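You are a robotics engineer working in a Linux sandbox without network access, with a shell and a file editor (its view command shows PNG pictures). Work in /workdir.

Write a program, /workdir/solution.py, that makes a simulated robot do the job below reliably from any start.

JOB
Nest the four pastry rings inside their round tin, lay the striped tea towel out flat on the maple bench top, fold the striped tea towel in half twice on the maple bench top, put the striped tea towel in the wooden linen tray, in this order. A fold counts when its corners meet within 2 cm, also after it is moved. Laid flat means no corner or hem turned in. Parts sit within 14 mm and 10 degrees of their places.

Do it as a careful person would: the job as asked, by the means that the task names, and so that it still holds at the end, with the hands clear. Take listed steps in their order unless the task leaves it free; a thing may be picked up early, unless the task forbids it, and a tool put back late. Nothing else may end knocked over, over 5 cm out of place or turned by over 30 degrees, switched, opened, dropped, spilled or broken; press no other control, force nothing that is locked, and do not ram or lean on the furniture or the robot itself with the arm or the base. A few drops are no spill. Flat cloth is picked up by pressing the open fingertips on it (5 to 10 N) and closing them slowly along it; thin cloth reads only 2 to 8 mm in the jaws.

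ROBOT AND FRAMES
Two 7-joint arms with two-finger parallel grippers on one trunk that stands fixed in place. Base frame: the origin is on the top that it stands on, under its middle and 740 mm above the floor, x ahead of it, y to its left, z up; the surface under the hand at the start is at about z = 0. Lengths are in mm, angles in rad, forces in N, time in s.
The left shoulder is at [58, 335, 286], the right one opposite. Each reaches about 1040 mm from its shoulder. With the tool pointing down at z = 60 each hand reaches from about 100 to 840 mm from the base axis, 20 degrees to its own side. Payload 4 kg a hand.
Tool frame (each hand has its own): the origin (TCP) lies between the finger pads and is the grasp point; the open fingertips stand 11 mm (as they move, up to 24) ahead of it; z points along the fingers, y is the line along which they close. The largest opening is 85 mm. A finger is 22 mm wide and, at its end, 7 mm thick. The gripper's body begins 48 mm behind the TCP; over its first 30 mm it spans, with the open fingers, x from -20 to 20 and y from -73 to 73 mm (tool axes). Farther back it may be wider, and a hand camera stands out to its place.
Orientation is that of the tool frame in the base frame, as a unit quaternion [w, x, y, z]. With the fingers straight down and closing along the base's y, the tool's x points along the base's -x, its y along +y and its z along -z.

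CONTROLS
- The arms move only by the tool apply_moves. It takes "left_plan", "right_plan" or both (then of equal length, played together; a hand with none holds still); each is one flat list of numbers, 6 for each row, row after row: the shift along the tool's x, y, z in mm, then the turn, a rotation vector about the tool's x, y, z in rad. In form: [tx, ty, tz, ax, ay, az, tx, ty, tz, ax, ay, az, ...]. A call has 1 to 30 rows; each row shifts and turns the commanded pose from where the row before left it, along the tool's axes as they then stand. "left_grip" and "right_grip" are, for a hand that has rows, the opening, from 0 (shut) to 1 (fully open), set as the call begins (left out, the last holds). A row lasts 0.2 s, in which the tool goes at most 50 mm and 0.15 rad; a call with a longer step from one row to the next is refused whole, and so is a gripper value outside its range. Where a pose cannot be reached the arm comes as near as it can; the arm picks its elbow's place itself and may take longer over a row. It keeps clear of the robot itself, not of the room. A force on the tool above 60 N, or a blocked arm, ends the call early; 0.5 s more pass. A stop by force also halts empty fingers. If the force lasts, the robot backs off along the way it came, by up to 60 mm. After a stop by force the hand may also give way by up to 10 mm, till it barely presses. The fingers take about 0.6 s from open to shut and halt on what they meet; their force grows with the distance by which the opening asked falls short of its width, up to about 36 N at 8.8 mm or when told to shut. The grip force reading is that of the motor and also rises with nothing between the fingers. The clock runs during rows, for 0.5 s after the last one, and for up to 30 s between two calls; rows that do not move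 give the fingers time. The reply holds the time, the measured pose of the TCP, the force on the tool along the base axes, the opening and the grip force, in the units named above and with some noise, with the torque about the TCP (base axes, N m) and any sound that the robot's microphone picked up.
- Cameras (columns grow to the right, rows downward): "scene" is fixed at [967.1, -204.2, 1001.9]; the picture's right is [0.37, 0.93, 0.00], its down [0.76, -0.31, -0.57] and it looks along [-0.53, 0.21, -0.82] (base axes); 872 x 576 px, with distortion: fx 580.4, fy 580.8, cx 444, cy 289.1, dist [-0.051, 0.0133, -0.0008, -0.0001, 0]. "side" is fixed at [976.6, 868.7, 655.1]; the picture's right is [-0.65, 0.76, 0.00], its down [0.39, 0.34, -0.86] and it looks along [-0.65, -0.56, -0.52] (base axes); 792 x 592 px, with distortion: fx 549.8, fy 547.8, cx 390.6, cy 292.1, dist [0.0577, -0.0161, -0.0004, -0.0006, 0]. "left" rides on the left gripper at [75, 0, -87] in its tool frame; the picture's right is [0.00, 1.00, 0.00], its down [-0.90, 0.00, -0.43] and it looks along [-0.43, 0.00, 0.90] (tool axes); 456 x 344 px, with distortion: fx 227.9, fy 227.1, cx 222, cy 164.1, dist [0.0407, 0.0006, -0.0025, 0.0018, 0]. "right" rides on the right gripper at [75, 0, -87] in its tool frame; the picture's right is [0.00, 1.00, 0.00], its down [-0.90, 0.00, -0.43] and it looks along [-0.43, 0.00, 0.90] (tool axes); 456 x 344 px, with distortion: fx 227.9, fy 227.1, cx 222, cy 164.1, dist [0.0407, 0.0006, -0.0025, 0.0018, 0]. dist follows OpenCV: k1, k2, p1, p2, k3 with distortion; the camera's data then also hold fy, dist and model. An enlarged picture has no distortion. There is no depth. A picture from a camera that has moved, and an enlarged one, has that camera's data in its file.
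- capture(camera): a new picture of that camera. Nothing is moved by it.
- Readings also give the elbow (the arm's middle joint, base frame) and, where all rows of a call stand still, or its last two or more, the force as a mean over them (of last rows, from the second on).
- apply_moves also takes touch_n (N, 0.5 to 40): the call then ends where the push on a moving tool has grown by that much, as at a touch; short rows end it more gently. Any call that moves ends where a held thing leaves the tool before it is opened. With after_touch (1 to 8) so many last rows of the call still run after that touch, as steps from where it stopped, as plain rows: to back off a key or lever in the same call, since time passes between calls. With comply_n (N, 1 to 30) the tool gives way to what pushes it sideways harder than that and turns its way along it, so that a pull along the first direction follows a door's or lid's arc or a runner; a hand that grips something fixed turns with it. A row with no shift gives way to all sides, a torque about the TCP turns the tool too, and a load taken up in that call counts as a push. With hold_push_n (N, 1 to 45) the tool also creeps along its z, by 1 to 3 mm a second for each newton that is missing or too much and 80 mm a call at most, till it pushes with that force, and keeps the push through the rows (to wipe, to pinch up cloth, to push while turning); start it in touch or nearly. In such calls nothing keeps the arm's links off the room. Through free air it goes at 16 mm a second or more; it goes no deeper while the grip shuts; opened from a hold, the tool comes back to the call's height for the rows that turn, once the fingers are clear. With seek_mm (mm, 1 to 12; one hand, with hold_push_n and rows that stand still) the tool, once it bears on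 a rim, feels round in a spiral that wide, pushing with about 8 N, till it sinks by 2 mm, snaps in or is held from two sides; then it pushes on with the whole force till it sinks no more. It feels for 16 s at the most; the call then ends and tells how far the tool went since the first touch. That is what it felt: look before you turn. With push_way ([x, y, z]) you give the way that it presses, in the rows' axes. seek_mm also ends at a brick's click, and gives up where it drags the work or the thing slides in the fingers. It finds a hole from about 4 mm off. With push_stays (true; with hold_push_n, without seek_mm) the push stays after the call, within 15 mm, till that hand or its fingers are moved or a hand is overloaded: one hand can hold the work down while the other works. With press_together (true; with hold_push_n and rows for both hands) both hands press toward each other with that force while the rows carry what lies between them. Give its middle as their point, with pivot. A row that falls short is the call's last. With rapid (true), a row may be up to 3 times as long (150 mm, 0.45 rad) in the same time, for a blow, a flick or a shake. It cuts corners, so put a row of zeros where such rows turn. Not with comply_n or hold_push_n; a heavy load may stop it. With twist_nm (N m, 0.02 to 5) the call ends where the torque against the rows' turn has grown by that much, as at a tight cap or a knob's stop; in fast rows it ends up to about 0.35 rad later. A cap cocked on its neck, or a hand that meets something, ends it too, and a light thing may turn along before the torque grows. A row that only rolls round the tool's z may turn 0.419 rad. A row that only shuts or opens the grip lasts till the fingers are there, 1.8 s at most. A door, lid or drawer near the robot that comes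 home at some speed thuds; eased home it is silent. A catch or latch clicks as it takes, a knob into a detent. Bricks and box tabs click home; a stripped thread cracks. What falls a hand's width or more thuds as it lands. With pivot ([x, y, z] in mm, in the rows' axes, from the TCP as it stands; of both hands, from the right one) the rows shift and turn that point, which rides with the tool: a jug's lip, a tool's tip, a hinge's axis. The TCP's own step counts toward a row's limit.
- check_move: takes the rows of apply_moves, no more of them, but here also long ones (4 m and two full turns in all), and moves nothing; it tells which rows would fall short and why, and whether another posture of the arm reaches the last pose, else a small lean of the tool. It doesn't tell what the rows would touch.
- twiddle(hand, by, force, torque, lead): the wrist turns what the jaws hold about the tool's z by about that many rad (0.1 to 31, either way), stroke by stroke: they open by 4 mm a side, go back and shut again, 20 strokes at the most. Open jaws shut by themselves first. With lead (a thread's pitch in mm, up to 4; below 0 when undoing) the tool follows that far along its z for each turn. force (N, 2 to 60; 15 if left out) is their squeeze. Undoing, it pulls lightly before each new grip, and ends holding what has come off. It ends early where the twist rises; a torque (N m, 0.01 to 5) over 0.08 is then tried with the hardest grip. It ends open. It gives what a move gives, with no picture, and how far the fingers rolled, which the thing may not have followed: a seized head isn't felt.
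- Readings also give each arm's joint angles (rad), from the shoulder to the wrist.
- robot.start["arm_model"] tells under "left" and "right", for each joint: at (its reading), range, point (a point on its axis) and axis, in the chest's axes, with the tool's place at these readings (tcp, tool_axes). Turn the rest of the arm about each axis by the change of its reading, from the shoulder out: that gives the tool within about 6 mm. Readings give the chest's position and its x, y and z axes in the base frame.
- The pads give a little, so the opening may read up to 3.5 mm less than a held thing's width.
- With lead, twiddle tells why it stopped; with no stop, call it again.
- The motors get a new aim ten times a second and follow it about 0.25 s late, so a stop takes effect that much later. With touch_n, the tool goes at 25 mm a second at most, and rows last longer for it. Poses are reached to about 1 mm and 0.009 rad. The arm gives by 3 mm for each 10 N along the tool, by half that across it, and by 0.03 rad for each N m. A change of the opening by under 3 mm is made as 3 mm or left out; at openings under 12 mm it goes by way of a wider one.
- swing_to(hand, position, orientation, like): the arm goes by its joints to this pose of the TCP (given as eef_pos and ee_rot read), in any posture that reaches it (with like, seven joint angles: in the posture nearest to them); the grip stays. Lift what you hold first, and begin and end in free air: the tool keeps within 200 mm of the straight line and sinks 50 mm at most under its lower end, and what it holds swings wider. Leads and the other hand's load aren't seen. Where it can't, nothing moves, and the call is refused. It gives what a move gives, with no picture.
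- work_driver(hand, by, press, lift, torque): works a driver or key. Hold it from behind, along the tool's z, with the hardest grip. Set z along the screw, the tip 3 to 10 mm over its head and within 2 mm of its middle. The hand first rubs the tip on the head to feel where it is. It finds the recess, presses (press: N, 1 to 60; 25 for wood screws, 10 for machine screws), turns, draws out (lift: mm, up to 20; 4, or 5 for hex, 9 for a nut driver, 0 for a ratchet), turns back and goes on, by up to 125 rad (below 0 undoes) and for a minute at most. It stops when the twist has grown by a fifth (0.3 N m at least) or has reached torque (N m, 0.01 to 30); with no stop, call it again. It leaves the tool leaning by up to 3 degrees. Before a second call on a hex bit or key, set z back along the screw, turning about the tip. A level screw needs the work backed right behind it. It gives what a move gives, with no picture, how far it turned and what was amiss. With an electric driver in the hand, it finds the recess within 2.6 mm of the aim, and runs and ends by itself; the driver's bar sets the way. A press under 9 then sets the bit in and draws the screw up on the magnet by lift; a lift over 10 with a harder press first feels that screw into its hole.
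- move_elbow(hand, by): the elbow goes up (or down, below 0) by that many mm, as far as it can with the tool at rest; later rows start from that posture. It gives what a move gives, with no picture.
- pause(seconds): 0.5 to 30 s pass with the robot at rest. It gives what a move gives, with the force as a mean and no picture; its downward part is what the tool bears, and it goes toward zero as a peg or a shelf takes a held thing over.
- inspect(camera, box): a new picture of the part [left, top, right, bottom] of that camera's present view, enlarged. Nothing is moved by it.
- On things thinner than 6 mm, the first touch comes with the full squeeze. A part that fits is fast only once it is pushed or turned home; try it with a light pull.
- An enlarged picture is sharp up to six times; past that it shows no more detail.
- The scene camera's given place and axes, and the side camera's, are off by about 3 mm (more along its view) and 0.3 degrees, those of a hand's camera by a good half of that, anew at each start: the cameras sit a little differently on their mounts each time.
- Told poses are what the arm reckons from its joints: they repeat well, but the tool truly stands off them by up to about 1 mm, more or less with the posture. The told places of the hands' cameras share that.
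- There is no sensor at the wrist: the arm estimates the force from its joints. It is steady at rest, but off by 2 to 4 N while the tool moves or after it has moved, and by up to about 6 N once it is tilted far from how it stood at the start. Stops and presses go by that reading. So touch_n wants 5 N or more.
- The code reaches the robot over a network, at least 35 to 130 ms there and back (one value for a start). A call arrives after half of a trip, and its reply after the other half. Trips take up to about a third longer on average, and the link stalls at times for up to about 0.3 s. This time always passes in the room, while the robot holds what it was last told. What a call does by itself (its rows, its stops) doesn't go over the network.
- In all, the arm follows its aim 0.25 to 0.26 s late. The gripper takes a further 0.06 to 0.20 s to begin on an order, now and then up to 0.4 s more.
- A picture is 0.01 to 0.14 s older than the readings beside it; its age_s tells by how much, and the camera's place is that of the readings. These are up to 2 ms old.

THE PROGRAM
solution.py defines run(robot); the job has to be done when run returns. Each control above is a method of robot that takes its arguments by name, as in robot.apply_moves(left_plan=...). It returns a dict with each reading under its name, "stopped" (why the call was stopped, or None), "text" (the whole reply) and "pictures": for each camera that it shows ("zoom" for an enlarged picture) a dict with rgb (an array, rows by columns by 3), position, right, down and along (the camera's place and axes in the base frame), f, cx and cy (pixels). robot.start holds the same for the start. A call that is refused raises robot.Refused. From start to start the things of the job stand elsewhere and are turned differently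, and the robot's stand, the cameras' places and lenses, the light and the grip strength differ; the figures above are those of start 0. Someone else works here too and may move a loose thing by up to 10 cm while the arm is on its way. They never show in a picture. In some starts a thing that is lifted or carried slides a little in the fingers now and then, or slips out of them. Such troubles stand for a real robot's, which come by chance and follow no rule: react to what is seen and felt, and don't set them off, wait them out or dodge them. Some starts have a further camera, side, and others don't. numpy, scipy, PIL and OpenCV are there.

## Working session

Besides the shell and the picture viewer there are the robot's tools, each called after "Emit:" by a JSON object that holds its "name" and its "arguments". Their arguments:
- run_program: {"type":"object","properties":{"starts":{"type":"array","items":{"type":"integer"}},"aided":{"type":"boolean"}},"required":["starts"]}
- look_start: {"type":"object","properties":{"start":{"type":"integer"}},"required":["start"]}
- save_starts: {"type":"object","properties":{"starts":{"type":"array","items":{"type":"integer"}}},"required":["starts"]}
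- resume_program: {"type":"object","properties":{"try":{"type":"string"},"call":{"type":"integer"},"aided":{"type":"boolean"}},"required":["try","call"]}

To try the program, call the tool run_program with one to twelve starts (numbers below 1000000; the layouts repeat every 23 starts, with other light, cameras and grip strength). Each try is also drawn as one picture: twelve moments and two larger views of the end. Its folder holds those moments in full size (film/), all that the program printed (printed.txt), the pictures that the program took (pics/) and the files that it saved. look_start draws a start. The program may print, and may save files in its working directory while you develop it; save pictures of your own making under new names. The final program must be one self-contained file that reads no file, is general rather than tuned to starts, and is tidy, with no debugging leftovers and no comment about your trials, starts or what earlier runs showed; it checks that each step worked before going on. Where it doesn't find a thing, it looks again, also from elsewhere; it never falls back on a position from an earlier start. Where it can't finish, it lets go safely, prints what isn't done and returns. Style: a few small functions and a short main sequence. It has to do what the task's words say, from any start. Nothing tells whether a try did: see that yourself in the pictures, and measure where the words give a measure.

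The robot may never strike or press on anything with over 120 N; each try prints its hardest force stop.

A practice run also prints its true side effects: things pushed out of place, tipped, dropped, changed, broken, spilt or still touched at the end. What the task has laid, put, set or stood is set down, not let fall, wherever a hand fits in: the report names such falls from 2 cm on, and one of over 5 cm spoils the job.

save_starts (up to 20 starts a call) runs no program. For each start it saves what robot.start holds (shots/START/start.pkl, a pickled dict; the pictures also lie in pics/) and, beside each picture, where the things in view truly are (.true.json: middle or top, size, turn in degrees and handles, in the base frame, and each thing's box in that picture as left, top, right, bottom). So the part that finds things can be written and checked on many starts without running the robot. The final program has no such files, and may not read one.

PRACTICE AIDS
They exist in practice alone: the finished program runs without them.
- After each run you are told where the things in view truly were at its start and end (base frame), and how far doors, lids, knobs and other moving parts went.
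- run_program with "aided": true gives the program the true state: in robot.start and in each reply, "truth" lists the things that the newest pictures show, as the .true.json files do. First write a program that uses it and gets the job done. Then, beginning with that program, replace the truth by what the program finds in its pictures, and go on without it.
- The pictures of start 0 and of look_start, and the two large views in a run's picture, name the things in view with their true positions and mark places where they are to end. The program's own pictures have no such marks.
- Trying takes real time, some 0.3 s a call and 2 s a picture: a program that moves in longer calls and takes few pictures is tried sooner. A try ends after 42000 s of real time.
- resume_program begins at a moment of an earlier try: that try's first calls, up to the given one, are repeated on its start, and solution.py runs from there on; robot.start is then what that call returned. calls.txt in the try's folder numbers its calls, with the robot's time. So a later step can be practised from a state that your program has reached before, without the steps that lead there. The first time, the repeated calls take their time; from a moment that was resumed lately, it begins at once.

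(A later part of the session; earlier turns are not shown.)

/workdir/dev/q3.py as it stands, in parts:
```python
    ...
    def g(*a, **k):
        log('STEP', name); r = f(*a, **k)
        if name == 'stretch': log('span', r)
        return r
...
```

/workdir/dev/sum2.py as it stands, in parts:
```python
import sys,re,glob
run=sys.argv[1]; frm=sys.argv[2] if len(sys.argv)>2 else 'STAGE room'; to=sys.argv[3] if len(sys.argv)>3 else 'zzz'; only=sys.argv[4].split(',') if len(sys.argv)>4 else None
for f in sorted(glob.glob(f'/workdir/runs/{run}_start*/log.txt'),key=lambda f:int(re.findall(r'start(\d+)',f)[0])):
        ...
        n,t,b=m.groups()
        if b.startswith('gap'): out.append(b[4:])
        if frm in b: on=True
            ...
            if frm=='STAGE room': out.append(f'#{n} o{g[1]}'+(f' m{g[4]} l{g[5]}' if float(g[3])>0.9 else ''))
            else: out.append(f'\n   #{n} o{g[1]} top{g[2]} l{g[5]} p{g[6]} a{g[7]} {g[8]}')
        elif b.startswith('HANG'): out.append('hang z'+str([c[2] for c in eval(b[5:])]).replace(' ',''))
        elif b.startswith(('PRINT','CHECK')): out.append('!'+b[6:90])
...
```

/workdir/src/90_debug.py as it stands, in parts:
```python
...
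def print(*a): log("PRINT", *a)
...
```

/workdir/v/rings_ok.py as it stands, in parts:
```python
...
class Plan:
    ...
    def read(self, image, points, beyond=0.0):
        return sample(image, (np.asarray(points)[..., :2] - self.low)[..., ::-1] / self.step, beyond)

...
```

Emit:
{"name": "run_program", "arguments": {"starts": [0,1,5,7,8,9,10,13,14,15,17,4], "aided": true}}

```text
start 0: the program ran to its end; ended at 494 s after 320 calls; force stops 0; side effects: linen tray was pushed out of place; striped towel is still touched; picture: runs/023_start0/film.png
truly, at the start (base frame, mm): shallow round tin middle [479.0, 573.0, 17.0], turned -174.0 degrees; red pastry ring middle [385.0, 536.0, 24.0], turned 173.0 degrees; yellow pastry ring middle [321.0, 442.0, 24.0], turned -51.0 degrees; green pastry ring middle [510.0, 436.0, 24.0], turned 55.0 degrees; blue pastry ring middle [417.0, 372.0, 21.0], turned 25.0 degrees; striped tea towel middle [318.0, 198.0, 26.0], its own corners [[311.0, 229.0, 1.0], [217.0, 121.0, 1.0], [327.0, 126.0, 35.0], [450.0, 309.0, 1.0]], 20% lying open; maple bench top top [182.0, 130.0, 0.0], turned 90.0 degrees; wooden linen tray top [341.0, -292.0, 6.0], turned 97.0 degrees; long drying board middle [372.0, 478.0, 5.0], turned 96.0 degrees; wooden linen tray middle [341.0, -292.0, 15.0], turned 97.0 degrees
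truly, at the end (base frame, mm): shallow round tin middle [480.0, 573.0, 17.0], turned -174.0 degrees; red pastry ring middle [479.0, 573.0, 27.0], turned 172.0 degrees; yellow pastry ring middle [478.0, 573.0, 27.0], turned -44.0 degrees; green pastry ring middle [480.0, 574.0, 27.0], turned 72.0 degrees; blue pastry ring middle [479.0, 573.0, 27.0], turned -33.0 degrees; striped tea towel middle [416.0, -31.0, 117.0], its own corners [[467.0, -14.0, 1.0], [279.0, -54.0, 64.0], [255.0, -48.0, 100.0], [455.0, 33.0, 1.0]], 10% lying open; maple bench top top [182.0, 130.0, 0.0], turned 90.0 degrees; wooden linen tray top [397.0, -160.0, 6.0], turned 96.0 degrees; wooden linen tray middle [397.0, -160.0, 15.0], turned 96.0 degrees
<run_path>.Trouble: the towel slipped out of the fingers

start 1: the program ran to its end; ended at 579 s after 369 calls; force stops 0; side effects: none; picture: runs/023_start1/film.png
truly, at the start (base frame, mm): shallow round tin middle [518.0, 488.0, 17.0], turned 147.0 degrees; red pastry ring middle [370.0, 529.0, 24.0], turned 11.0 degrees; yellow pastry ring middle [309.0, 411.0, 24.0], turned 172.0 degrees; green pastry ring middle [310.0, 553.0, 24.0], turned -88.0 degrees; blue pastry ring middle [399.0, 414.0, 24.0], turned -109.0 degrees; striped tea towel middle [364.0, 185.0, 26.0], its own corners [[383.0, 225.0, 1.0], [260.0, 119.0, 1.0], [357.0, 111.0, 21.0], [504.0, 287.0, 2.0]], 19% lying open; maple bench top top [182.0, 130.0, 0.0], turned 90.0 degrees; wooden linen tray top [284.0, -146.0, 6.0], turned 82.0 degrees; long drying board middle [401.0, 508.0, 5.0], turned 92.0 degrees; wooden linen tray middle [284.0, -146.0, 15.0], turned 82.0 degrees
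truly, at the end (base frame, mm): shallow round tin middle [518.0, 488.0, 17.0], turned 147.0 degrees; red pastry ring middle [518.0, 487.0, 27.0], turned 35.0 degrees; yellow pastry ring middle [518.0, 487.0, 27.0], turned 165.0 degrees; green pastry ring middle [518.0, 487.0, 27.0], turned -67.0 degrees; blue pastry ring middle [518.0, 487.0, 27.0], turned -134.0 degrees; striped tea towel middle [298.0, -141.0, 14.0], its own corners [[200.0, -28.0, 7.0], [191.0, -71.0, 7.0], [207.0, -64.0, 16.0], [222.0, -47.0, 9.0]], 26% lying open; maple bench top top [182.0, 130.0, 0.0], turned 90.0 degrees; wooden linen tray top [290.0, -149.0, 6.0], turned 83.0 degrees; long drying board middle [401.0, 508.0, 5.0], turned 92.0 degrees; wooden linen tray middle [290.0, -149.0, 15.0], turned 83.0 degrees
truly, parts that move: small pan clasp turns from 0 (shut) to 90 (open) degrees: 90 at the start, 90 to 90 on the way, 90 at the end; cream bakery box lid flap turns from 90 (shut) to 0 (open) degrees: 0 at the start, 0 to 0 on the way, 0 at the end; cream bakery box right lid wing turns from 90 (shut) to 0 (open) degrees: 0 at the start, 0 to 0 on the way, 0 at the end; cream bakery box lid turns from 90 (shut) to 0 (open) degrees: 0 at the start, 0 to 0 on the way, 0 at the end; cream bakery box left lid wing turns from 90 (shut) to 0 (open) degrees: 0 at the start, 0 to 0 on the way, 0 at the end; cream bakery box right back ear turns from 90 (shut) to 0 (open) degrees: 0 at the start, 0 to 0 on the way, 0 at the end; cream bakery box right front ear turns from 90 (shut) to 0 (open) degrees: -0 at the start, -0 to -0 on the way, -0 at the end; cream bakery box right side turns from 90 (shut) to 0 (open) degrees: 0 at the start, 0 to 0 on the way, 0 at the end

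start 5: the program ran to its end; ended at 542 s after 352 calls; force stops 0; side effects: none; picture: runs/023_start5/film.png
truly, at the start (base frame, mm): shallow round tin middle [483.0, 432.0, 17.0], turned -108.0 degrees; red pastry ring middle [486.0, 353.0, 24.0], turned 164.0 degrees; yellow pastry ring middle [341.0, 401.0, 24.0], turned 30.0 degrees; green pastry ring middle [360.0, 476.0, 24.0], turned 65.0 degrees; blue pastry ring middle [407.0, 302.0, 20.0], turned 65.0 degrees; striped tea towel middle [395.0, 109.0, 22.0], its own corners [[381.0, 131.0, 1.0], [287.0, 35.0, 1.0], [411.0, 46.0, 33.0], [539.0, 222.0, 2.0]], 22% lying open; maple bench top top [182.0, 80.0, 0.0], turned 90.0 degrees; wooden linen tray top [371.0, -344.0, 6.0], turned 90.0 degrees; long drying board middle [418.0, 418.0, 5.0], turned 91.0 degrees; wooden linen tray middle [371.0, -344.0, 15.0], turned 90.0 degrees
truly, at the end (base frame, mm): shallow round tin middle [483.0, 432.0, 17.0], turned -108.0 degrees; red pastry ring middle [484.0, 432.0, 27.0], turned 107.0 degrees; yellow pastry ring middle [482.0, 431.0, 27.0], turned -8.0 degrees; green pastry ring middle [484.0, 431.0, 27.0], turned 52.0 degrees; blue pastry ring middle [484.0, 433.0, 27.0], turned 1.0 degrees; striped tea towel middle [374.0, -332.0, 14.0], its own corners [[259.0, -260.0, 7.0], [273.0, -267.0, 7.0], [262.0, -259.0, 9.0], [288.0, -251.0, 8.0]], 23% lying open; maple bench top top [182.0, 80.0, 0.0], turned 90.0 degrees; wooden linen tray top [372.0, -346.0, 6.0], turned 90.0 degrees; wooden linen tray middle [372.0, -346.0, 15.0], turned 90.0 degrees; long drying board middle [418.0, 418.0, 5.0], turned 91.0 degrees

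start 7: the program ran to its end; ended at 543 s after 370 calls; force stops 0; side effects: none; picture: runs/023_start7/film.png
truly, at the start (base frame, mm): shallow round tin middle [503.0, 343.0, 17.0], turned 96.0 degrees; red pastry ring middle [461.0, 523.0, 15.0], turned -1.0 degrees; yellow pastry ring middle [435.0, 196.0, 14.0], turned -126.0 degrees; green pastry ring middle [376.0, 483.0, 24.0], turned -85.0 degrees; blue pastry ring middle [379.0, 396.0, 24.0], turned -111.0 degrees; striped tea towel middle [338.0, -10.0, 24.0], its own corners [[323.0, 20.0, 1.0], [244.0, -87.0, 1.0], [351.0, -76.0, 23.0], [467.0, 91.0, 1.0]], 19% lying open; maple bench top top [182.0, 30.0, 0.0], turned 90.0 degrees; wooden linen tray top [329.0, -374.0, 6.0], turned 71.0 degrees; long drying board middle [402.0, 400.0, 5.0], turned 90.0 degrees
truly, at the end (base frame, mm): shallow round tin middle [503.0, 343.0, 17.0], turned 96.0 degrees; red pastry ring middle [503.0, 344.0, 27.0], turned 180.0 degrees; yellow pastry ring middle [502.0, 343.0, 27.0], turned -105.0 degrees; green pastry ring middle [503.0, 343.0, 27.0], turned -139.0 degrees; blue pastry ring middle [503.0, 343.0, 27.0], turned -121.0 degrees; striped tea towel middle [326.0, -374.0, 15.0], its own corners [[224.0, -278.0, 7.0], [219.0, -302.0, 7.0], [247.0, -273.0, 12.0], [251.0, -270.0, 7.0]], 24% lying open; maple bench top top [182.0, 30.0, 0.0], turned 90.0 degrees; wooden linen tray top [329.0, -372.0, 6.0], turned 70.0 degrees; wooden linen tray middle [329.0, -372.0, 15.0], turned 70.0 degrees; long drying board middle [402.0, 400.0, 5.0], turned 90.0 degrees

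start 8: the program ran to its end; ended at 569 s after 395 calls; force stops 0; side effects: none; picture: runs/023_start8/film.png
truly, at the start (base frame, mm): shallow round tin middle [485.0, 473.0, 17.0], turned 69.0 degrees; red pastry ring middle [501.0, 308.0, 24.0], turned -30.0 degrees; yellow pastry ring middle [375.0, 402.0, 24.0], turned 131.0 degrees; green pastry ring middle [385.0, 486.0, 24.0], turned -119.0 degrees; blue pastry ring middle [388.0, 255.0, 14.0], turned -47.0 degrees; striped tea towel middle [367.0, -15.0, 21.0], its own corners [[367.0, 25.0, 1.0], [285.0, -114.0, 1.0], [394.0, -82.0, 23.0], [488.0, 111.0, 2.0]], 20% lying open; maple bench top top [182.0, 30.0, 0.0], turned 90.0 degrees; wooden linen tray top [335.0, -351.0, 6.0], turned 80.0 degrees; long drying board middle [402.0, 400.0, 5.0], turned 90.0 degrees
truly, at the end (base frame, mm): shallow round tin middle [485.0, 473.0, 17.0], turned 69.0 degrees; red pastry ring middle [485.0, 472.0, 27.0], turned -9.0 degrees; yellow pastry ring middle [485.0, 472.0, 27.0], turned 99.0 degrees; green pastry ring middle [485.0, 473.0, 27.0], turned -127.0 degrees; blue pastry ring middle [486.0, 473.0, 27.0], turned 7.0 degrees; striped tea towel middle [342.0, -351.0, 11.0], its own corners [[253.0, -248.0, 9.0], [255.0, -250.0, 7.0], [253.0, -244.0, 16.0], [259.0, -246.0, 9.0]], 25% lying open; maple bench top top [182.0, 30.0, 0.0], turned 90.0 degrees; wooden linen tray top [338.0, -353.0, 6.0], turned 81.0 degrees; wooden linen tray middle [338.0, -353.0, 15.0], turned 81.0 degrees; long drying board middle [402.0, 400.0, 5.0], turned 90.0 degrees
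truly, parts that move: cream bakery box right lid wing turns from 90 (shut) to 0 (open) degrees: 0 at the start, 0 to 0 on the way, 0 at the end; cream bakery box lid flap turns from 90 (shut) to 0 (open) degrees: 0 at the start, 0 to 0 on the way, 0 at the end; cream bakery box lid turns from 90 (shut) to 0 (open) degrees: 0 at the start, 0 to 0 on the way, 0 at the end; cream bakery box right back ear turns from 90 (shut) to 0 (open) degrees: 0 at the start, 0 to 0 on the way, 0 at the end; cream bakery box back wall turns from 90 (shut) to 0 (open) degrees: -0 at the start, -0 to -0 on the way, -0 at the end; cream bakery box right side turns from 90 (shut) to 0 (open) degrees: 0 at the start, 0 to 0 on the way, 0 at the end; cream bakery box right front ear turns from 90 (shut) to 0 (open) degrees: -0 at the start, -0 to -0 on the way, -0 at the end; cream bakery box inner wall turns from 90 (shut) to 0 (open) degrees: 0 at the start, 0 to 0 on the way, 0 at the end

start 9: the program ran to its end; ended at 513 s after 345 calls; force stops 0; side effects: none; picture: runs/023_start9/film.png
truly, at the start (base frame, mm): shallow round tin middle [503.0, 492.0, 17.0], turned 26.0 degrees; red pastry ring middle [524.0, 357.0, 24.0], turned -87.0 degrees; yellow pastry ring middle [398.0, 257.0, 14.0], turned -42.0 degrees; green pastry ring middle [308.0, 472.0, 24.0], turned -19.0 degrees; blue pastry ring middle [450.0, 366.0, 24.0], turned 142.0 degrees; striped tea towel middle [406.0, 64.0, 21.0], its own corners [[397.0, 95.0, 1.0], [304.0, -20.0, 1.0], [418.0, -6.0, 26.0], [551.0, 177.0, 2.0]], 21% lying open; maple bench top top [182.0, 30.0, 0.0], turned 90.0 degrees; wooden linen tray top [328.0, -384.0, 6.0], turned 76.0 degrees; long drying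 board middle [398.0, 395.0, 5.0], turned 100.0 degrees
truly, at the end (base frame, mm): shallow round tin middle [503.0, 493.0, 17.0], turned 26.0 degrees; red pastry ring middle [503.0, 492.0, 27.0], turned -70.0 degrees; yellow pastry ring middle [502.0, 491.0, 27.0], turned -10.0 degrees; green pastry ring middle [503.0, 492.0, 27.0], turned -28.0 degrees; blue pastry ring middle [503.0, 492.0, 27.0], turned 157.0 degrees; striped tea towel middle [329.0, -377.0, 13.0], its own corners [[248.0, -266.0, 9.0], [249.0, -271.0, 7.0], [234.0, -281.0, 17.0], [253.0, -266.0, 9.0]], 25% lying open; maple bench top top [182.0, 30.0, 0.0], turned 90.0 degrees; wooden linen tray top [328.0, -382.0, 6.0], turned 76.0 degrees; wooden linen tray middle [328.0, -382.0, 15.0], turned 76.0 degrees; long drying board middle [399.0, 395.0, 5.0], turned 100.0 degrees
truly, parts that move: cream bakery box right lid wing turns from 90 (shut) to 0 (open) degrees: 0 at the start, 0 to 0 on the way, 0 at the end; cream bakery box right back ear turns from 90 (shut) to 0 (open) degrees: 0 at the start, 0 to 0 on the way, 0 at the end; cream bakery box right front ear turns from 90 (shut) to 0 (open) degrees: -0 at the start, -0 to -0 on the way, -0 at the end; cream bakery box right side turns from 90 (shut) to 0 (open) degrees: 0 at the start, 0 to 0 on the way, 0 at the end

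start 10: the program ran to its end; ended at 492 s after 343 calls; force stops 0; side effects: none; picture: runs/023_start10/film.png
truly, at the start (base frame, mm): shallow round tin middle [496.0, 541.0, 17.0], turned 28.0 degrees; red pastry ring middle [509.0, 426.0, 24.0], turned 160.0 degrees; yellow pastry ring middle [389.0, 324.0, 14.0], turned 114.0 degrees; green pastry ring middle [333.0, 537.0, 24.0], turned -87.0 degrees; blue pastry ring middle [423.0, 445.0, 24.0], turned -87.0 degrees; striped tea towel middle [359.0, 122.0, 20.0], its own corners [[356.0, 164.0, 1.0], [270.0, 27.0, 1.0], [376.0, 66.0, 19.0], [479.0, 259.0, 1.0]], 19% lying open; wooden linen tray top [364.0, -282.0, 6.0], turned 96.0 degrees; long drying board middle [425.0, 493.0, 5.0], turned 93.0 degrees
truly, at the end (base frame, mm): shallow round tin middle [496.0, 541.0, 17.0], turned 28.0 degrees; red pastry ring middle [494.0, 540.0, 27.0], turned 174.0 degrees; yellow pastry ring middle [495.0, 541.0, 27.0], turned 148.0 degrees; green pastry ring middle [496.0, 540.0, 27.0], turned -98.0 degrees; blue pastry ring middle [495.0, 541.0, 27.0], turned -79.0 degrees; striped tea towel middle [366.0, -271.0, 10.0], its own corners [[255.0, -196.0, 18.0], [254.0, -212.0, 19.0], [231.0, -245.0, 7.0], [244.0, -200.0, 7.0]], 28% lying open; maple bench top top [182.0, 130.0, 0.0], turned 90.0 degrees; wooden linen tray top [367.0, -285.0, 6.0], turned 96.0 degrees; wooden linen tray middle [367.0, -285.0, 15.0], turned 96.0 degrees; long drying board middle [425.0, 493.0, 5.0], turned 93.0 degrees
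truly, parts that move: small pan clasp turns from 0 (shut) to 90 (open) degrees: 90 at the start, 90 to 90 on the way, 90 at the end; cream bakery box right lid wing turns from 90 (shut) to 0 (open) degrees: 0 at the start, 0 to 0 on the way, 0 at the end; cream bakery box right back ear turns from 90 (shut) to 0 (open) degrees: 0 at the start, 0 to 0 on the way, 0 at the end; cream bakery box lid flap turns from 90 (shut) to 0 (open) degrees: 0 at the start, 0 to 0 on the way, 0 at the end; cream bakery box lid turns from 90 (shut) to 0 (open) degrees: 0 at the start, 0 to 0 on the way, 0 at the end; cream bakery box back wall turns from 90 (shut) to 0 (open) degrees: -0 at the start, -0 to -0 on the way, -0 at the end; cream bakery box right side turns from 90 (shut) to 0 (open) degrees: 0 at the start, 0 to 0 on the way, 0 at the end; cream bakery box right front ear turns from 90 (shut) to 0 (open) degrees: -0 at the start, -0 to -0 on the way, -0 at the end

start 13: the program ran to its end; ended at 510 s after 331 calls; force stops 0; side effects: none; picture: runs/023_start13/film.png
truly, at the start (base frame, mm): shallow round tin middle [514.0, 484.0, 17.0], turned 54.0 degrees; red pastry ring middle [296.0, 480.0, 24.0], turned 123.0 degrees; yellow pastry ring middle [404.0, 349.0, 14.0], turned 87.0 degrees; green pastry ring middle [327.0, 559.0, 24.0], turned -43.0 degrees; blue pastry ring middle [398.0, 455.0, 24.0], turned -89.0 degrees; striped tea towel middle [370.0, 170.0, 20.0], its own corners [[366.0, 205.0, 1.0], [277.0, 84.0, 1.0], [393.0, 112.0, 22.0], [502.0, 294.0, 1.0]], 20% lying open; maple bench top top [182.0, 130.0, 0.0], turned 90.0 degrees; wooden linen tray top [374.0, -285.0, 6.0], turned 83.0 degrees; long drying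 board middle [403.0, 503.0, 5.0], turned 91.0 degrees
truly, at the end (base frame, mm): shallow round tin middle [514.0, 484.0, 17.0], turned 54.0 degrees; red pastry ring middle [513.0, 483.0, 27.0], turned 109.0 degrees; yellow pastry ring middle [514.0, 484.0, 27.0], turned 148.0 degrees; green pastry ring middle [515.0, 484.0, 27.0], turned -64.0 degrees; blue pastry ring middle [514.0, 484.0, 27.0], turned -99.0 degrees; striped tea towel middle [380.0, -288.0, 13.0], its own corners [[278.0, -208.0, 8.0], [291.0, -244.0, 7.0], [251.0, -228.0, 13.0], [282.0, -195.0, 7.0]], 26% lying open; maple bench top top [182.0, 130.0, 0.0], turned 90.0 degrees; wooden linen tray top [373.0, -289.0, 6.0], turned 84.0 degrees; wooden linen tray middle [373.0, -289.0, 15.0], turned 84.0 degrees; long drying board middle [403.0, 503.0, 5.0], turned 91.0 degrees

start 14: the program ran to its end; ended at 480 s after 318 calls; force stops 0; side effects: linen tray was pushed out of place; striped towel is still touched; picture: runs/023_start14/film.png
truly, at the start (base frame, mm): shallow round tin middle [504.0, 477.0, 17.0], turned 77.0 degrees; red pastry ring middle [288.0, 527.0, 24.0], turned -24.0 degrees; yellow pastry ring middle [332.0, 460.0, 24.0], turned 54.0 degrees; green pastry ring middle [318.0, 597.0, 24.0], turned -27.0 degrees; blue pastry ring middle [343.0, 296.0, 14.0], turned -105.0 degrees; striped tea towel middle [347.0, 204.0, 21.0], its own corners [[351.0, 244.0, 1.0], [239.0, 131.0, 1.0], [353.0, 134.0, 20.0], [507.0, 300.0, 2.0]], 21% lying open; maple bench top top [182.0, 130.0, 0.0], turned 90.0 degrees; wooden linen tray top [381.0, -271.0, 6.0], turned 91.0 degrees; long drying board middle [388.0, 507.0, 5.0], turned 91.0 degrees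; wooden linen tray middle [381.0, -271.0, 15.0], turned 91.0 degrees
truly, at the end (base frame, mm): shallow round tin middle [504.0, 478.0, 17.0], turned 77.0 degrees; red pastry ring middle [503.0, 477.0, 27.0], turned -91.0 degrees; yellow pastry ring middle [503.0, 477.0, 27.0], turned 47.0 degrees; green pastry ring middle [504.0, 479.0, 27.0], turned -55.0 degrees; blue pastry ring middle [504.0, 478.0, 27.0], turned -35.0 degrees; striped tea towel middle [334.0, 188.0, 18.0], its own corners [[374.0, 178.0, 1.0], [296.0, 64.0, 1.0], [295.0, 42.0, 7.0], [218.0, 157.0, 1.0]], 22% lying open; maple bench top top [182.0, 130.0, 0.0], turned 90.0 degrees; wooden linen tray top [399.0, -161.0, 6.0], turned 92.0 degrees; wooden linen tray middle [399.0, -161.0, 15.0], turned 92.0 degrees; long drying board middle [388.0, 507.0, 5.0], turned 91.0 degrees; cream bakery box right side middle [315.0, 68.0, -308.0], turned to 0.0 degrees (shut 90.0, open 0.0); cream bakery box right lid wing middle [305.0, 262.0, -308.0], turned to 0.0 degrees (shut 90.0, open 0.0); cream bakery box right back ear middle [315.0, 166.0, -308.0], turned to 0.0 degrees (shut 90.0, open 0.0); cream bakery box right front ear middle [315.0, -32.0, -308.0], turned to -0.0 degrees (shut 90.0, open 0.0); cream bakery box lid middle [212.0, 260.0, -308.0], turned to 0.0 degrees (shut 90.0, open 0.0); cream bakery box back wall middle [212.0, 167.0, -308.0], turned to -0.0 degrees (shut 90.0, open 0.0)
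truly, parts that move: small pan clasp turns from 0 (shut) to 90 (open) degrees: 90 at the start, 90 to 90 on the way, 90 at the end; cream bakery box lid flap turns from 90 (shut) to 0 (open) degrees: 0 at the start, 0 to 0 on the way, 0 at the end; cream bakery box right lid wing turns from 90 (shut) to 0 (open) degrees: 0 at the start, 0 to 0 on the way, 0 at the end; cream bakery box lid turns from 90 (shut) to 0 (open) degrees: 0 at the start, 0 to 0 on the way, 0 at the end; cream bakery box right back ear turns from 90 (shut) to 0 (open) degrees: 0 at the start, 0 to 0 on the way, 0 at the end; cream bakery box back wall turns from 90 (shut) to 0 (open) degrees: -0 at the start, -0 to -0 on the way, -0 at the end; cream bakery box left lid wing turns from 90 (shut) to 0 (open) degrees: 0 at the start, 0 to 0 on the way, 0 at the end; cream bakery box right side turns from 90 (shut) to 0 (open) degrees: 0 at the start, 0 to 0 on the way, 0 at the end
<run_path>.Trouble: the fingers did not get hold of the folded towel

start 15: the program ran to its end; ended at 592 s after 436 calls; force stops 0; side effects: none; picture: runs/023_start15/film.png
truly, at the start (base frame, mm): shallow round tin middle [525.0, 498.0, 16.0], turned 116.0 degrees; red pastry ring middle [397.0, 450.0, 24.0], turned -90.0 degrees; yellow pastry ring middle [332.0, 372.0, 24.0], turned 5.0 degrees; green pastry ring middle [312.0, 448.0, 24.0], turned -90.0 degrees; blue pastry ring middle [338.0, 232.0, 14.0], turned 8.0 degrees; striped tea towel middle [360.0, 0.0, 21.0], its own corners [[359.0, 38.0, 1.0], [265.0, -87.0, 1.0], [388.0, -59.0, 20.0], [489.0, 133.0, 2.0]], 21% lying open; maple bench top top [182.0, 30.0, 0.0], turned 90.0 degrees; wooden linen tray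 top [348.0, -394.0, 6.0], turned 86.0 degrees; long drying board middle [402.0, 400.0, 5.0], turned 90.0 degrees
truly, at the end (base frame, mm): shallow round tin middle [462.0, 565.0, 7.0], turned 118.0 degrees; red pastry ring middle [462.0, 564.0, 17.0], turned -79.0 degrees; yellow pastry ring middle [462.0, 564.0, 17.0], turned 64.0 degrees; green pastry ring middle [464.0, 563.0, 17.0], turned -85.0 degrees; blue pastry ring middle [293.0, 242.0, 14.0], turned 60.0 degrees; striped tea towel middle [386.0, -352.0, 18.0], its own corners [[432.0, -215.0, 1.0], [232.0, -298.0, 7.0], [227.0, -302.0, 8.0], [408.0, -221.0, 21.0]], 31% lying open; maple bench top top [182.0, 30.0, 0.0], turned 90.0 degrees; wooden linen tray top [348.0, -393.0, 6.0], turned 86.0 degrees; wooden linen tray middle [348.0, -393.0, 15.0], turned 86.0 degrees; long drying board middle [402.0, 400.0, 5.0], turned 90.0 degrees

start 17: the program ran to its end; ended at 535 s after 352 calls; force stops 0; side effects: none; picture: runs/023_start17/film.png
truly, at the start (base frame, mm): shallow round tin middle [527.0, 342.0, 16.0], turned 88.0 degrees; red pastry ring middle [485.0, 476.0, 24.0], turned -34.0 degrees; yellow pastry ring middle [322.0, 215.0, 14.0], turned 177.0 degrees; green pastry ring middle [323.0, 453.0, 24.0], turned -75.0 degrees; blue pastry ring middle [406.0, 318.0, 24.0], turned 106.0 degrees; striped tea towel middle [352.0, 15.0, 20.0], its own corners [[363.0, 50.0, 1.0], [254.0, -54.0, 1.0], [362.0, -36.0, 34.0], [492.0, 111.0, 1.0]], 20% lying open; maple bench top top [182.0, 30.0, 0.0], turned 90.0 degrees; wooden linen tray top [328.0, -408.0, 6.0], turned 85.0 degrees; long drying board middle [388.0, 405.0, 5.0], turned 88.0 degrees
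truly, at the end (base frame, mm): shallow round tin middle [494.0, 342.0, 17.0], turned 88.0 degrees; red pastry ring middle [493.0, 341.0, 27.0], turned -52.0 degrees; yellow pastry ring middle [494.0, 341.0, 27.0], turned -158.0 degrees; green pastry ring middle [493.0, 342.0, 27.0], turned -99.0 degrees; blue pastry ring middle [493.0, 341.0, 27.0], turned 65.0 degrees; striped tea towel middle [403.0, 29.0, 1.0], its own corners [[569.0, 264.0, 6.0], [569.0, -203.0, 3.0], [240.0, -206.0, 5.0], [246.0, 258.0, 6.0]], 100% lying open; maple bench top top [182.0, 30.0, 0.0], turned 90.0 degrees; wooden linen tray top [328.0, -408.0, 6.0], turned 85.0 degrees; wooden linen tray middle [328.0, -408.0, 15.0], turned 85.0 degrees; long drying board middle [388.0, 405.0, 5.0], turned 88.0 degrees
truly, parts that move: cream bakery box right lid wing turns from 90 (shut) to 0 (open) degrees: 0 at the start, 0 to 0 on the way, 0 at the end; cream bakery box lid flap turns from 90 (shut) to 0 (open) degrees: 0 at the start, 0 to 0 on the way, 0 at the end; cream bakery box lid turns from 90 (shut) to 0 (open) degrees: 0 at the start, 0 to 0 on the way, 0 at the end; cream bakery box right back ear turns from 90 (shut) to 0 (open) degrees: 0 at the start, 0 to 0 on the way, 0 at the end; cream bakery box back wall turns from 90 (shut) to 0 (open) degrees: -0 at the start, -0 to -0 on the way, -0 at the end; cream bakery box right side turns from 90 (shut) to 0 (open) degrees: 0 at the start, 0 to 0 on the way, 0 at the end; cream bakery box right front ear turns from 90 (shut) to 0 (open) degrees: -0 at the start, -0 to -0 on the way, -0 at the end; cream bakery box front wall turns from 90 (shut) to 0 (open) degrees: -0 at the start, -0 to -0 on the way, -0 at the end

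start 4: the program ran to its end; ended at 518 s after 359 calls; force stops 0; side effects: none; picture: runs/023_start4/film.png
truly, at the start (base frame, mm): shallow round tin middle [491.0, 571.0, 17.0], turned -113.0 degrees; red pastry ring middle [337.0, 591.0, 24.0], turned 91.0 degrees; yellow pastry ring middle [435.0, 313.0, 14.0], turned -169.0 degrees; green pastry ring middle [285.0, 456.0, 24.0], turned 48.0 degrees; blue pastry ring middle [372.0, 468.0, 24.0], turned -177.0 degrees; striped tea towel middle [410.0, 94.0, 22.0], its own corners [[411.0, 135.0, 1.0], [314.0, 7.0, 1.0], [442.0, 38.0, 35.0], [549.0, 206.0, 2.0]], 20% lying open; maple bench top top [182.0, 130.0, 0.0], turned 90.0 degrees; wooden linen tray top [347.0, -270.0, 6.0], turned 105.0 degrees; long drying board middle [402.0, 500.0, 5.0], turned 90.0 degrees; wooden linen tray middle [347.0, -270.0, 15.0], turned 105.0 degrees
truly, at the end (base frame, mm): shallow round tin middle [491.0, 571.0, 17.0], turned -113.0 degrees; red pastry ring middle [493.0, 571.0, 27.0], turned 80.0 degrees; yellow pastry ring middle [492.0, 571.0, 27.0], turned -107.0 degrees; green pastry ring middle [492.0, 571.0, 27.0], turned 48.0 degrees; blue pastry ring middle [492.0, 571.0, 27.0], turned -165.0 degrees; striped tea towel middle [340.0, -255.0, 11.0], its own corners [[196.0, -219.0, 16.0], [204.0, -214.0, 7.0], [228.0, -217.0, 12.0], [217.0, -225.0, 11.0]], 27% lying open; maple bench top top [182.0, 130.0, 0.0], turned 90.0 degrees; wooden linen tray top [349.0, -272.0, 6.0], turned 104.0 degrees; wooden linen tray middle [349.0, -272.0, 15.0], turned 104.0 degrees; long drying board middle [402.0, 500.0, 5.0], turned 90.0 degrees
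```

```bash
cd /workdir; python3 - <<'EOF'
s=open('dev/sum2.py').read()
s=s.replace("        elif b.startswith('HANG')","        elif b.startswith('STATE hang'): out.append('hang z'+str([c[2] for c in eval(b[b.index('[['):])]).replace(' ',''))\n        elif b.startswith('STATE'): out.append(b.split()[1]+':'+re.findall(r'all (\\d+)',b)[0]+rel(b[b.index('[['):]))\n        elif b.startswith('HANG')")
s=s.replace("a{g[7]} {g[8]}')","a{g[7]} {rel(g[8])}')")
s=s.replace("run=sys.argv[1];","def rel(t):\n    c=eval(t); return '('+' '.join(f'{p[0]-c[0][0]},{p[1]-c[0][1]},{p[2]}' for p in c[1:])+')'\nrun=sys.argv[1];")
s=s.replace("if b.startswith('gap'): out.append(b[4:])","if b.startswith('gap') and frm!='STAGE room': out.append(b[4:])")
open('dev/sum2.py','w').write(s)
EOF
python3 dev/sum2.py 023 "STAGE room" "STAGE flat" | cut -c1-420; python3 dev/sum2.py 023 "STAGE flat" zzz | cut -c1-330
```

```text
0: #132 o0.2 |diagonal l8>2.4 #146 o0.25 r5>2.7 |long_hem span 481 #161 o0.34 #167 o0.4 r6>1.9 |inward span 360 #186 o0.94 m[1,12,8,5] l[327,428,329,473] l10>2.4 r5>2.4 |outward span 405 #205 o0.85 |draw #211 o0.99 m[5,3,7,7] l[335,474,333,468] @300
1: #148 o0.19 |diagonal l6>2.4 #162 o0.26 r6>2.8 |long_hem span 472 #177 o0.49 #183 o0.54 r9>2.4 |inward span 365 #202 o0.96 m[3,25,6,5] l[331,442,328,470] l5>2.0 r8>1.3 r5>3.2 |outward span 404 #231 o0.8 |draw #237 o1.0 m[5,5,5,6] l[338,471,335,466] @338
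4: #149 o0.2 |diagonal l6>2.5 #163 o0.31 r9>2.5 |long_hem span 462 #178 o0.51 #184 o0.55 r7>1.5 |inward span 372 #203 o0.91 m[1,25,20,2] l[339,435,307,467] l8>1.2 r9>2.5 l7>2.0 |outward span 387 #232 o0.78 |draw #238 o0.98 m[2,2,6,3] l[330,473,334,464] @326
5: #123 o0.22 |diagonal l6>2.5 #137 o0.24 r9>4.5 jam |long_hem span 432 #154 o0.44 #160 o0.49 r8>2.0 |inward span 369 #179 o0.94 m[1,28,28,1] l[326,450,313,467] l8>2.5 r9>2.5 |outward span 399 #198 o0.85 |draw #204 o0.97 m[7,14,4,5] l[335,443,333,478] l9>2.5 r6>2.5 |outward span 406 #223 o0.85 |draw #229 o0.99 m[5,16,4,2] l[333,448,331,474] l9>2.0 r7>2.5 |outward span 407 #248 o0.85 |draw #254 o0.99 m[5,4,5,5] l[336,
7: #155 o0.19 |diagonal l9>2.3 #169 o0.3 r9>2.3 |long_hem span 479 #184 o0.46 #189 o0.5 r9>2.3 |inward span 363 #208 o0.94 m[0,21,11,3] l[326,444,330,472] l9>2.3 r10>2.1 |outward span 400 #227 o0.82 |draw #233 o1.0 m[6,6,6,2] l[338,473,334,471] |draw #239 o1.0 m[6,5,7,5] l[337,473,334,473] |draw #245 o0.99 m[5,4,7,5] l[335,471,332,472] @345
8: #173 o0.2 |diagonal l8>2.4 #187 o0.27 r10>4.0 |long_hem span 424 #202 o0.41 #208 o0.43 r9>0.0 r10>2.0 |inward span 354 #237 o0.91 m[1,18,6,1] l[326,447,281,465] l9>2.0 r8>2.4 |outward span 397 #256 o0.85 |draw #262 o1.0 m[3,6,2,5] l[335,471,335,468] @354
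9: #132 o0.21 |diagonal l6>2.6 #146 o0.21 r10>4.8 |long_hem span 369 #161 o0.46 #167 o0.5 r6>1.9 |inward span 344 #186 o0.95 m[2,18,11,1] l[329,427,323,466] l8>2.6 r8>2.6 |outward span 406 #205 o0.86 |draw #211 o1.0 m[4,4,5,6] l[333,469,334,467] @289
10: #131 o0.19 |diagonal l8>2.5 #145 o0.27 r9>3.5 |long_hem span 469 #160 o0.48 #166 o0.51 l10>2.0 |inward span 350 #185 o0.77 l8>3.2 r9>2.5 |outward span 380 #204 o0.82 |draw #210 o1.0 m[15,4,8,3] l[332,475,336,467] |draw #216 o0.98 m[14,4,6,4] l[330,468,334,467] @292
13: #123 o0.2 |diagonal l5>2.5 #137 o0.22 r6>3.6 |long_hem span 451 #152 o0.5 #158 o0.58 r6>2.2 |inward span 372 #177 o0.96 m[0,17,4,5] l[331,432,329,472] l8>2.5 r9>2.5 |outward span 402 #196 o0.86 |draw #202 o1.0 m[3,5,2,5] l[334,475,336,471] @292
14: #123 o0.21 |diagonal l6>2.4 #137 o0.21 r12>3.6 jam |long_hem span 409 #154 o0.51 #160 o0.54 r10>2.4 |inward span 376 #179 o0.96 m[2,10,8,2] l[339,419,324,470] l7>0.0 r9>2.8 l10>2.4 |outward span 401 #208 o0.81 |draw #214 o0.98 m[2,3,3,5] l[334,473,332,465] @310
15: #258 o0.21 |diagonal l6>2.3 #272 o0.22 r10>5.3 |long_hem span 451 #287 o0.46 #293 o0.5 r7>2.0 |inward span 377 #312 o0.88 m[1,16,2,5] l[331,413,305,471] l8>2.3 r8>2.3 |outward span 405 #331 o0.81 |draw #337 o0.98 m[5,13,3,4] l[336,466,332,474] @412
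17: #140 o0.2 |diagonal l8>2.3 #154 o0.21 r7>2.7 |long_hem span 427 #169 o0.36 #175 o0.41 r8>2.3 |inward span 318 #194 o0.58 |diagonal l7>2.3 #209 o0.31 r9>2.7 |long_hem span 439 #224 o0.49 #229 o0.53 r8>2.3 |inward span 307 #248 o0.87 |diagonal l9>2.3 #262 o0.29 r9>2.7 |long_hem span 482 #277 o0.53 #283 o0.57 r10>2.3 |inward span 373 #302 o0.94 m[5,26,12,5] l[337,441,314,474] l9>2.3 r9>2.3 |outward span 408 #321 o0.
0: {f1:[42,8],f2:[42,8],leans:[0,0.55],crease:[80,8,8,1]} |fold_across l9>2.4 r9>2.4 hang z[34,38,32,35] laid0:335(-6,-1,4 -335,-6,2 -334,1,1) 
   #231 o0.5 top14 l[332,239,336,235] p7,7 a335 (-6,-1,4 -335,-6,2 -334,1,1) |fold_along l10>3.2 r11>2.4 hang z[1,36,34,1] laid0:120(-34,-63,1 -40,-81,2 -84,31,1) hang z[1,34,33,1] laid0.55:158(-31,-91,1 -31,-106,2 -100,36,1) 
   #258 o0.3 top43 l[172,275,156,231] p96,158 a158 (-31,-91,1 -31,-106,2 -100,36,1) |move_folded l16>4.3 r15>4.9 hang z[1,33,37,1] laid0:193(-69,-121,1 -69,-137,2 -132,45,1) 
   #287 o0.29 top51 l[174,270,146,227] p140,193 a193 (-71,-121,1 -70,-138,2 -132,45,1) |slide_tray |move_folded l16>5.1 r15>5.1 jamjam real 5586.55
1: {f1:[42,8],f2:[42,12],leans:[0,0.55],crease:[80,8,10,0]} |fold_across l6>2.4 r7>2.4 hang z[33,35,35,36] laid0:334(-7,-6,1 -334,-9,5 -333,-4,1) 
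   #257 o0.51 top14 l[335,238,333,235] p9,6 a334 (-7,-6,1 -334,-9,5 -333,-4,1) |fold_along l8>2.0 r7>3.2 hang z[35,46,50,36] laid0:26(20,-3,1 -1,-7,10 -6,1,2) hang z[33,45,50,37] laid0.55:29(22,0,1 6,9,11 -1,18,3) 
   #284 o0.27 top36 l[166,246,169,243] p22,13 a30 (22,-1,1 6,10,11 -1,18,3) |move_folded l15>6.4 r11>6.9 jam hang z[14,31,38,17] laid0:37(24,-4,2 16,10,11 -1,23,3) 
   #315 o0.27 top35 l[168,245,167,244] p24,24 a37 (24,-4,2 17,10,11 -1,23,3) |slide_tray |move_folded l11>6.0 r13>8.0 jamjam hang z[19,37,64,39] laid0:45(-7,-44,7 7,-39,18 21,-21,9) 
   #357 o0.26 top37 l[223,167,244,163] p45,24 a45 (-8,-44,7 7,-37,16 22,-20,9) |slide_tray real 6340.19
4: {f1:[42,8],f2:[38,10],leans:[0,0.55],crease:[58,8,10,0]} |fold_across l7>2.5 r6>2.5 hang z[33,37,31,32] laid0:338(-3,-3,7 -338,-9,2 -334,0,1) 
   #258 o0.51 top14 l[332,237,335,236] p7,10 a338 (-3,-3,7 -338,-9,2 -334,0,1) |fold_along l8>2.8 r8>2.8 hang z[34,55,35,33] laid0:40(30,-3,1 -9,0,2 -9,6,1) hang z[36,55,37,33] laid0.55:36(27,-1,1 -8,5,3 -8,9,1) 
   #285 o0.26 top33 l[167,244,158,229] p27,4 a36 (27,-1,1 -8,5,3 -8,9,1) |move_folded l13>3.5 r12>4.8 hang z[47,59,40,41] laid0:36(18,4,1 -11,25,4 -9,24,2) 
   #312 o0.27 top26 l[153,254,162,228] p18,3 a36 (18,3,1 -9,27,4 -7,26,2) |slide_tray |move_folded l11>2.8 r6>4.8 hang z[33,16,44,46] laid0:32(8,6,7 32,3,12 21,-6,11) 
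   #348 o0.27 top49 l[229,162,232,180] p12,15 a32 (7,5,7 32,3,12 20,-6,11) |slide_tray real 5474.35
5: {f1:[42,8],f2:[38,10],leans:[0,0.55],crease:[58,8,8,1]} |fold_across l7>2.5 r6>2.5 hang z[33,35,31,34] laid0:335(-3,-5,6 -335,-9,3 -334,-2,1) 
   #274 o0.5 top13 l[335,236,334,235] p8,6 a335 (-3,-5,6 -335,-9,3 -334,-3,1) |fold_along l6>3.1 r8>3.1 hang z[35,41,37,35] laid0:27(21,-2,1 -4,-10,5 -4,-3,3) hang z[33,39,35,34] laid0.55:22(20,-1,1 0,-9,6 -2,-2,2) 
   #301 o0.26 top20 l[168,240,169,234] p20,8 a22 (20,-1,1 0,-9,6 -2,-2,2) |slide_tray |move_folded l13>7.3 r11>5.3 jamjam hang z[10,9,48,30] laid0:29(14,-6,7 1,-1,9 28,9,8) 
   #341 o0.23 top33 l[229,151,232,143] p16,27 a29 (14,-7,7 2,1,9 28,9,8) |slide_tray real 5913.35
7: {f1:[42,8],f2:[42,8],leans:[0,0.55],crease:[58,8,10,0]} |fold_across l8>2.3 r9>2.3 hang z[33,37,35,36] laid0:333(-2,-4,10 -332,-5,4 -333,0,1) 
   #265 o0.52 top15 l[336,237,332,237] p9,7 a334 (-3,-4,10 -333,-6,4 -334,0,1) |fold_along l9>4.0 r8>3.1 hang z[34,40,38,36] laid0:20(17,-1,1 -1,-6,6 -3,0,2) hang z[34,38,37,35] laid0.55:14(13,1,1 2,-5,7 -1,1,2) 
   #292 o0.26 top19 l[168,241,168,240] p13,8 a14 (13,1,1 2,-5,7 -1,1,2) |move_folded l12>8.0 r12>4.8 jamjam hang z[22,6,41,29] laid0:27(3,15,1 -14,18,7 -15,22,3) 
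   #323 o0.25 top39 l[175,256,136,241] p14,6 a26 (2,14,1 -16,17,8 -16,21,3) |slide_tray |move_folded l13>4.4 r14>5.2 hang z[80,64,70,61] laid0:35(1,-15,7 23,5,11 27,9,7) 
   #359 o0.23 top38 l[214,159,243,161] p23,7 a45 (-4,-23,7 24,6,12 27,9,7) |slide_tray real 5616.76
8: {f1:[38,8],f2:[42,12],leans:[0,0.55],crease:[80,8,8,1]} |fold_across l6>2.4 r7>2.4 hang z[34,37,34,35] laid0:334(1,-7,3 -333,-6,8 -333,4,1) 
   #282 o0.51 top15 l[332,237,336,238] p7,12 a334 (1,-7,3 -333,-6,8 -333,4,1) |fold_along l8>3.6 r8>4.8 hang z[34,33,38,33] laid0:19(6,1,1 -5,-11,10 -5,2,4) hang z[35,33,37,32] laid0.55:15(3,1,1 -3,-9,11 -4,3,3) 
   #309 o0.25 top26 l[168,243,168,240] p4,14 a15 (3,1,1 -3,-9,11 -4,3,3) |move_folded l14>8.4 r16>8.4 jamjam hang z[37,30,36,33] laid0:20(13,7,1 -3,-4,5 -3,6,3) 
   #342 o0.25 top27 l[150,240,165,245] p12,11 a17 (11,2,1 -2,-2,11 -3,6,4) |slide_tray |move_folded l14>7.2 r14>11.2 jamjam hang z[41,38,42,39] laid0:12(3,-1,7 -2,5,16 5,3,9) 
   #384 o0.25 top29 l[240,158,239,162] p3,10 a11 (2,-1,7 -1,5,16 6,3,9) |slide_tray real 5992.85
9: {f1:[38,8],f2:[38,10],leans:[0,0.55],crease:[80,8,10,0]} |fold_across l8>2.6 r7>2.6 hang z[33,36,35,37] laid0:336(-5,-4,3 -336,-6,11 -319,13,1) 
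   #231 o0.52 top13 l[334,235,334,235] p7,27 a336 (-5,-4,3 -336,-6,11 -319,13,1) |fold_along l7>3.8 r8>3.2 hang z[32,37,35,45] laid0:26(14,2,1 1,-3,15 14,17,4) hang z[33,38,36,45] laid0.55:25(12,4,1 4,-2,15 15,18,4) 
   #258 o0.25 top17 l[166,239,170,236] p13,25 a25 (12,4,1 3,-1,15 14,18,4) |move_folded l17>8.3 r13>6.1 jamjam hang z[13,14,36,29] laid0:29(2,5,1 18,-8,12 14,20,4) 
   #291 o0.26 top25 l[159,239,169,236] p5,30 a30 (2,4,1 17,-9,14 14,19,4) |slide_tray |move_folded l14>8.0 r13>9.6 jamjam hang z[38,38,61,50] laid0:26(1,-5,7 -15,-16,17 4,0,9) 
   #333 o0.22 top44 l[238,139,253,123] p5,25 a25 (1,-5,7 -15,-15,17 4,0,9) |slide_tray real 6078.40
10: {f1:[38,8],f2:[42,8],leans:[0,0.55],crease:[58,8,8,1]} |fold_across l8>2.5 r8>2.5 hang z[32,32,34,43] laid0:333(-2,-5,8 329,-3,13 331,13,10) 
   #236 o0.5 top16 l[330,236,332,236] p7,17 a333 (-2,-5,7 329,-4,13 331,13,10) |fold_along l8>2.0 r7>3.2 hang z[32,42,40,37] laid0:28(2,1,19 22,-7,1 13,4,1) hang z[32,42,40,38] laid0.55:31(4,-1,15 27,-7,1 11,0,1) 
   #263 o0.26 top21 l[168,234,176,230] p4,18 a31 (4,-1,15 27,-7,1 10,0,1) |move_folded l10>4.8 r12>4.5 jam hang z[21,41,34,21] laid0:49(19,-4,13 47,-7,1 5,0,1) 
   #292 o0.26 top27 l[165,237,178,232] p17,43 a49 (17,-4,13 47,-8,1 5,0,1) |slide_tray |move_folded l12>6.8 r15>7.5 jamjam hang z[26,47,66,27] laid0:55(-1,-16,19 -23,-49,7 -11,-4,7) 
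   #332 o0.27 top36 l[240,177,215,161] p16,47 a56 (-2,-16,19 -24,-49,7 -11,-4,7) |slide_tray real 5361.23
13: {f1:[38,8],f2:[42,12],leans:[0,0.55],crease:[58,8,10,0]} |fold_across l8>2.5 r8>2.5 hang z[33,36,35,35] laid0:333(-3,-4,5 -332,-4,14 -333,1,1) 
   #222 o0.51 top15 l[336,237,336,238] p6,15 a333 (-3,-4,5 -332,-4,15 -333,1,1) |fold_along l8>4.3 r9>5.8 hang z[29,36,38,31] laid0:23(16,-2,1 0,-7,17 -4,2,1) hang z[30,36,37,31] laid0.55:21(16,0,1 3,-6,17 -3,4,1) 
   #249 o0.26 top21 l[168,243,171,233] p16,20 a21 (16,0,1 3,-6,17 -3,4,1) |move_folded l14>12.2 r13>7.2 jamjam hang z[1,2,57,4] laid0:52(0,1,1 14,-30,16 -19,8,2) 
   #280 o0.26 top24 l[168,249,166,233] p2,51 a51 (0,1,1 13,-30,14 -19,8,2) |slide_tray |move_folded l12>8.6 r17>14.8 jamjam hang z[27,43,71,32] laid0:47(14,-33,7 -26,-21,13 4,13,7) 
   #320 o0.26 top32 l[225,163,239,165] p38,45 a49 (13,-36,7 -27,-20,13 4,12,7) |slide_tray real 5821.33
14: {f1:[42,8],f2:[38,10],leans:[0,0.55],crease:[80,8,8,1]} |fold_across l10>2.8 r9>2.4 hang z[30,35,36,34] laid0:337(-3,-4,1 -337,-7,11 -334,-3,1) 
   #234 o0.52 top14 l[334,238,334,235] p5,11 a337 (-3,-4,1 -337,-7,11 -334,-3,1) |fold_along l10>4.4 r8>2.4 hang z[1,40,44,1] laid0:148(-68,-116,1 -76,-124,9 -148,0,1) hang z[1,39,44,1] laid0.55:150(-61,-115,2 -70,-132,5 -149,-5,1) 
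   #261 o0.31 top60 l[178,298,159,225] p131,148 a149 (-62,-115,2 -71,-131,4 -149,-5,1) |move_folded l15>5.2 r16>4.4 hang z[1,33,49,1] laid0:175(-96,-115,1 -95,-147,7 -172,-28,1) 
   #290 o0.31 top40 l[156,280,142,221] p142,143 a174 (-84,-114,1 -82,-138,8 -172,-27,1) |slide_tray |move_folded l15>4.4 r5>6.0 real 5508.97
15: {f1:[42,8],f2:[42,8],leans:[0,0.55],crease:[80,8,10,0]} |fold_across l8>2.3 r10>2.3 hang z[31,34,33,33] laid0:337(2,-3,3 -331,-5,3 -335,3,1) 
   #357 o0.52 top15 l[335,238,335,237] p4,9 a337 (2,-3,3 -331,-5,3 -335,3,1) |fold_along l10>2.3 r10>2.3 hang z[1,35,36,1] laid0:162(-55,-75,9 -66,-90,3 -153,47,1) hang z[1,34,36,1] laid0.55:161(-98,-92,1 -95,-110,1 -160,21,1) 
   #384 o0.31 top45 l[180,294,147,244] p134,146 a161 (-98,-92,1 -95,-110,1 -160,21,1) |slide_tray |move_folded l16>4.3 r15>5.0 jam hang z[1,41,50,1] laid0:211(-199,-46,7 -205,-50,9 -14,40,20) 
   #424 o0.31 top55 l[254,123,236,226] p201,202 a207 (-196,-45,7 -201,-49,8 -17,34,20) |slide_tray real 5865.01
17: {f1:[42,8],f2:[42,12],leans:[0,0.55],crease:[58,8,8,1]}
```

```bash
cd /workdir; python3 - <<'EOF'
import cv2,numpy as np
rows=[]
for s in (8,7,10,9,13,4):
    im=cv2.imread(f'runs/023_start{s}/exp.png'); im=cv2.resize(im,(1780,int(im.shape[0]*1780/im.shape[1]))); cv2.putText(im,str(s),(3,190),0,0.7,(0,255,0),2); rows.append(im)
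cv2.imwrite('v/a.png',np.vstack(rows)); print(np.vstack(rows).shape)
EOF
grep -n "PRINT\|! " runs/023_start15/log.txt | head -20 | cut -c1-200; python3 dev/sum2.py 023 "STAGE room" "STAGE flat" 17 | cut -c400-
```

```text
(1200, 1780, 3)
21:[17|21] !  level_tin the fingers did not get hold
22:[17|21] PRINT Trying again: the fingers did not get hold
153:[114|126] PRINT Trying again: the green ring is not clearly seen
170:[127|137] PRINT Trying again: the green ring is not clearly seen
186:[139|150] PRINT Trying again: the green ring is not clearly seen
211:[159|174] !  stand_up the fingers did not get hold
212:[159|174] PRINT Trying again: the fingers did not get hold
228:[171|189] PRINT Trying again: the green ring is not clearly seen
245:[184|202] PRINT Trying again: the green ring is not clearly seen
269:[203|225] !  stand_up the fingers did not get hold
270:[203|225] PRINT Trying again: the fingers did not get hold
286:[215|239] PRINT Trying again: the green ring is not clearly seen
301:[226|250] PRINT Trying again: the green ring is not clearly seen
316:[237|260] PRINT Trying again: the green ring is not clearly seen
333:[250|272] PRINT Trying again: the green ring is not clearly seen
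337:[252|275] PRINT the rings would not all go into the tin
ard span 408 #321 o0.84 |draw #327 o0.98 m[3,19,6,6] l[336,442,333,477] l8>2.3 r9>2.7 |outward span 408 #346 o0.84 |draw !stopped in row 3 (left hand): the held thing left the tool; the commanded pose is no |set_cloth_down real 5792.54
```

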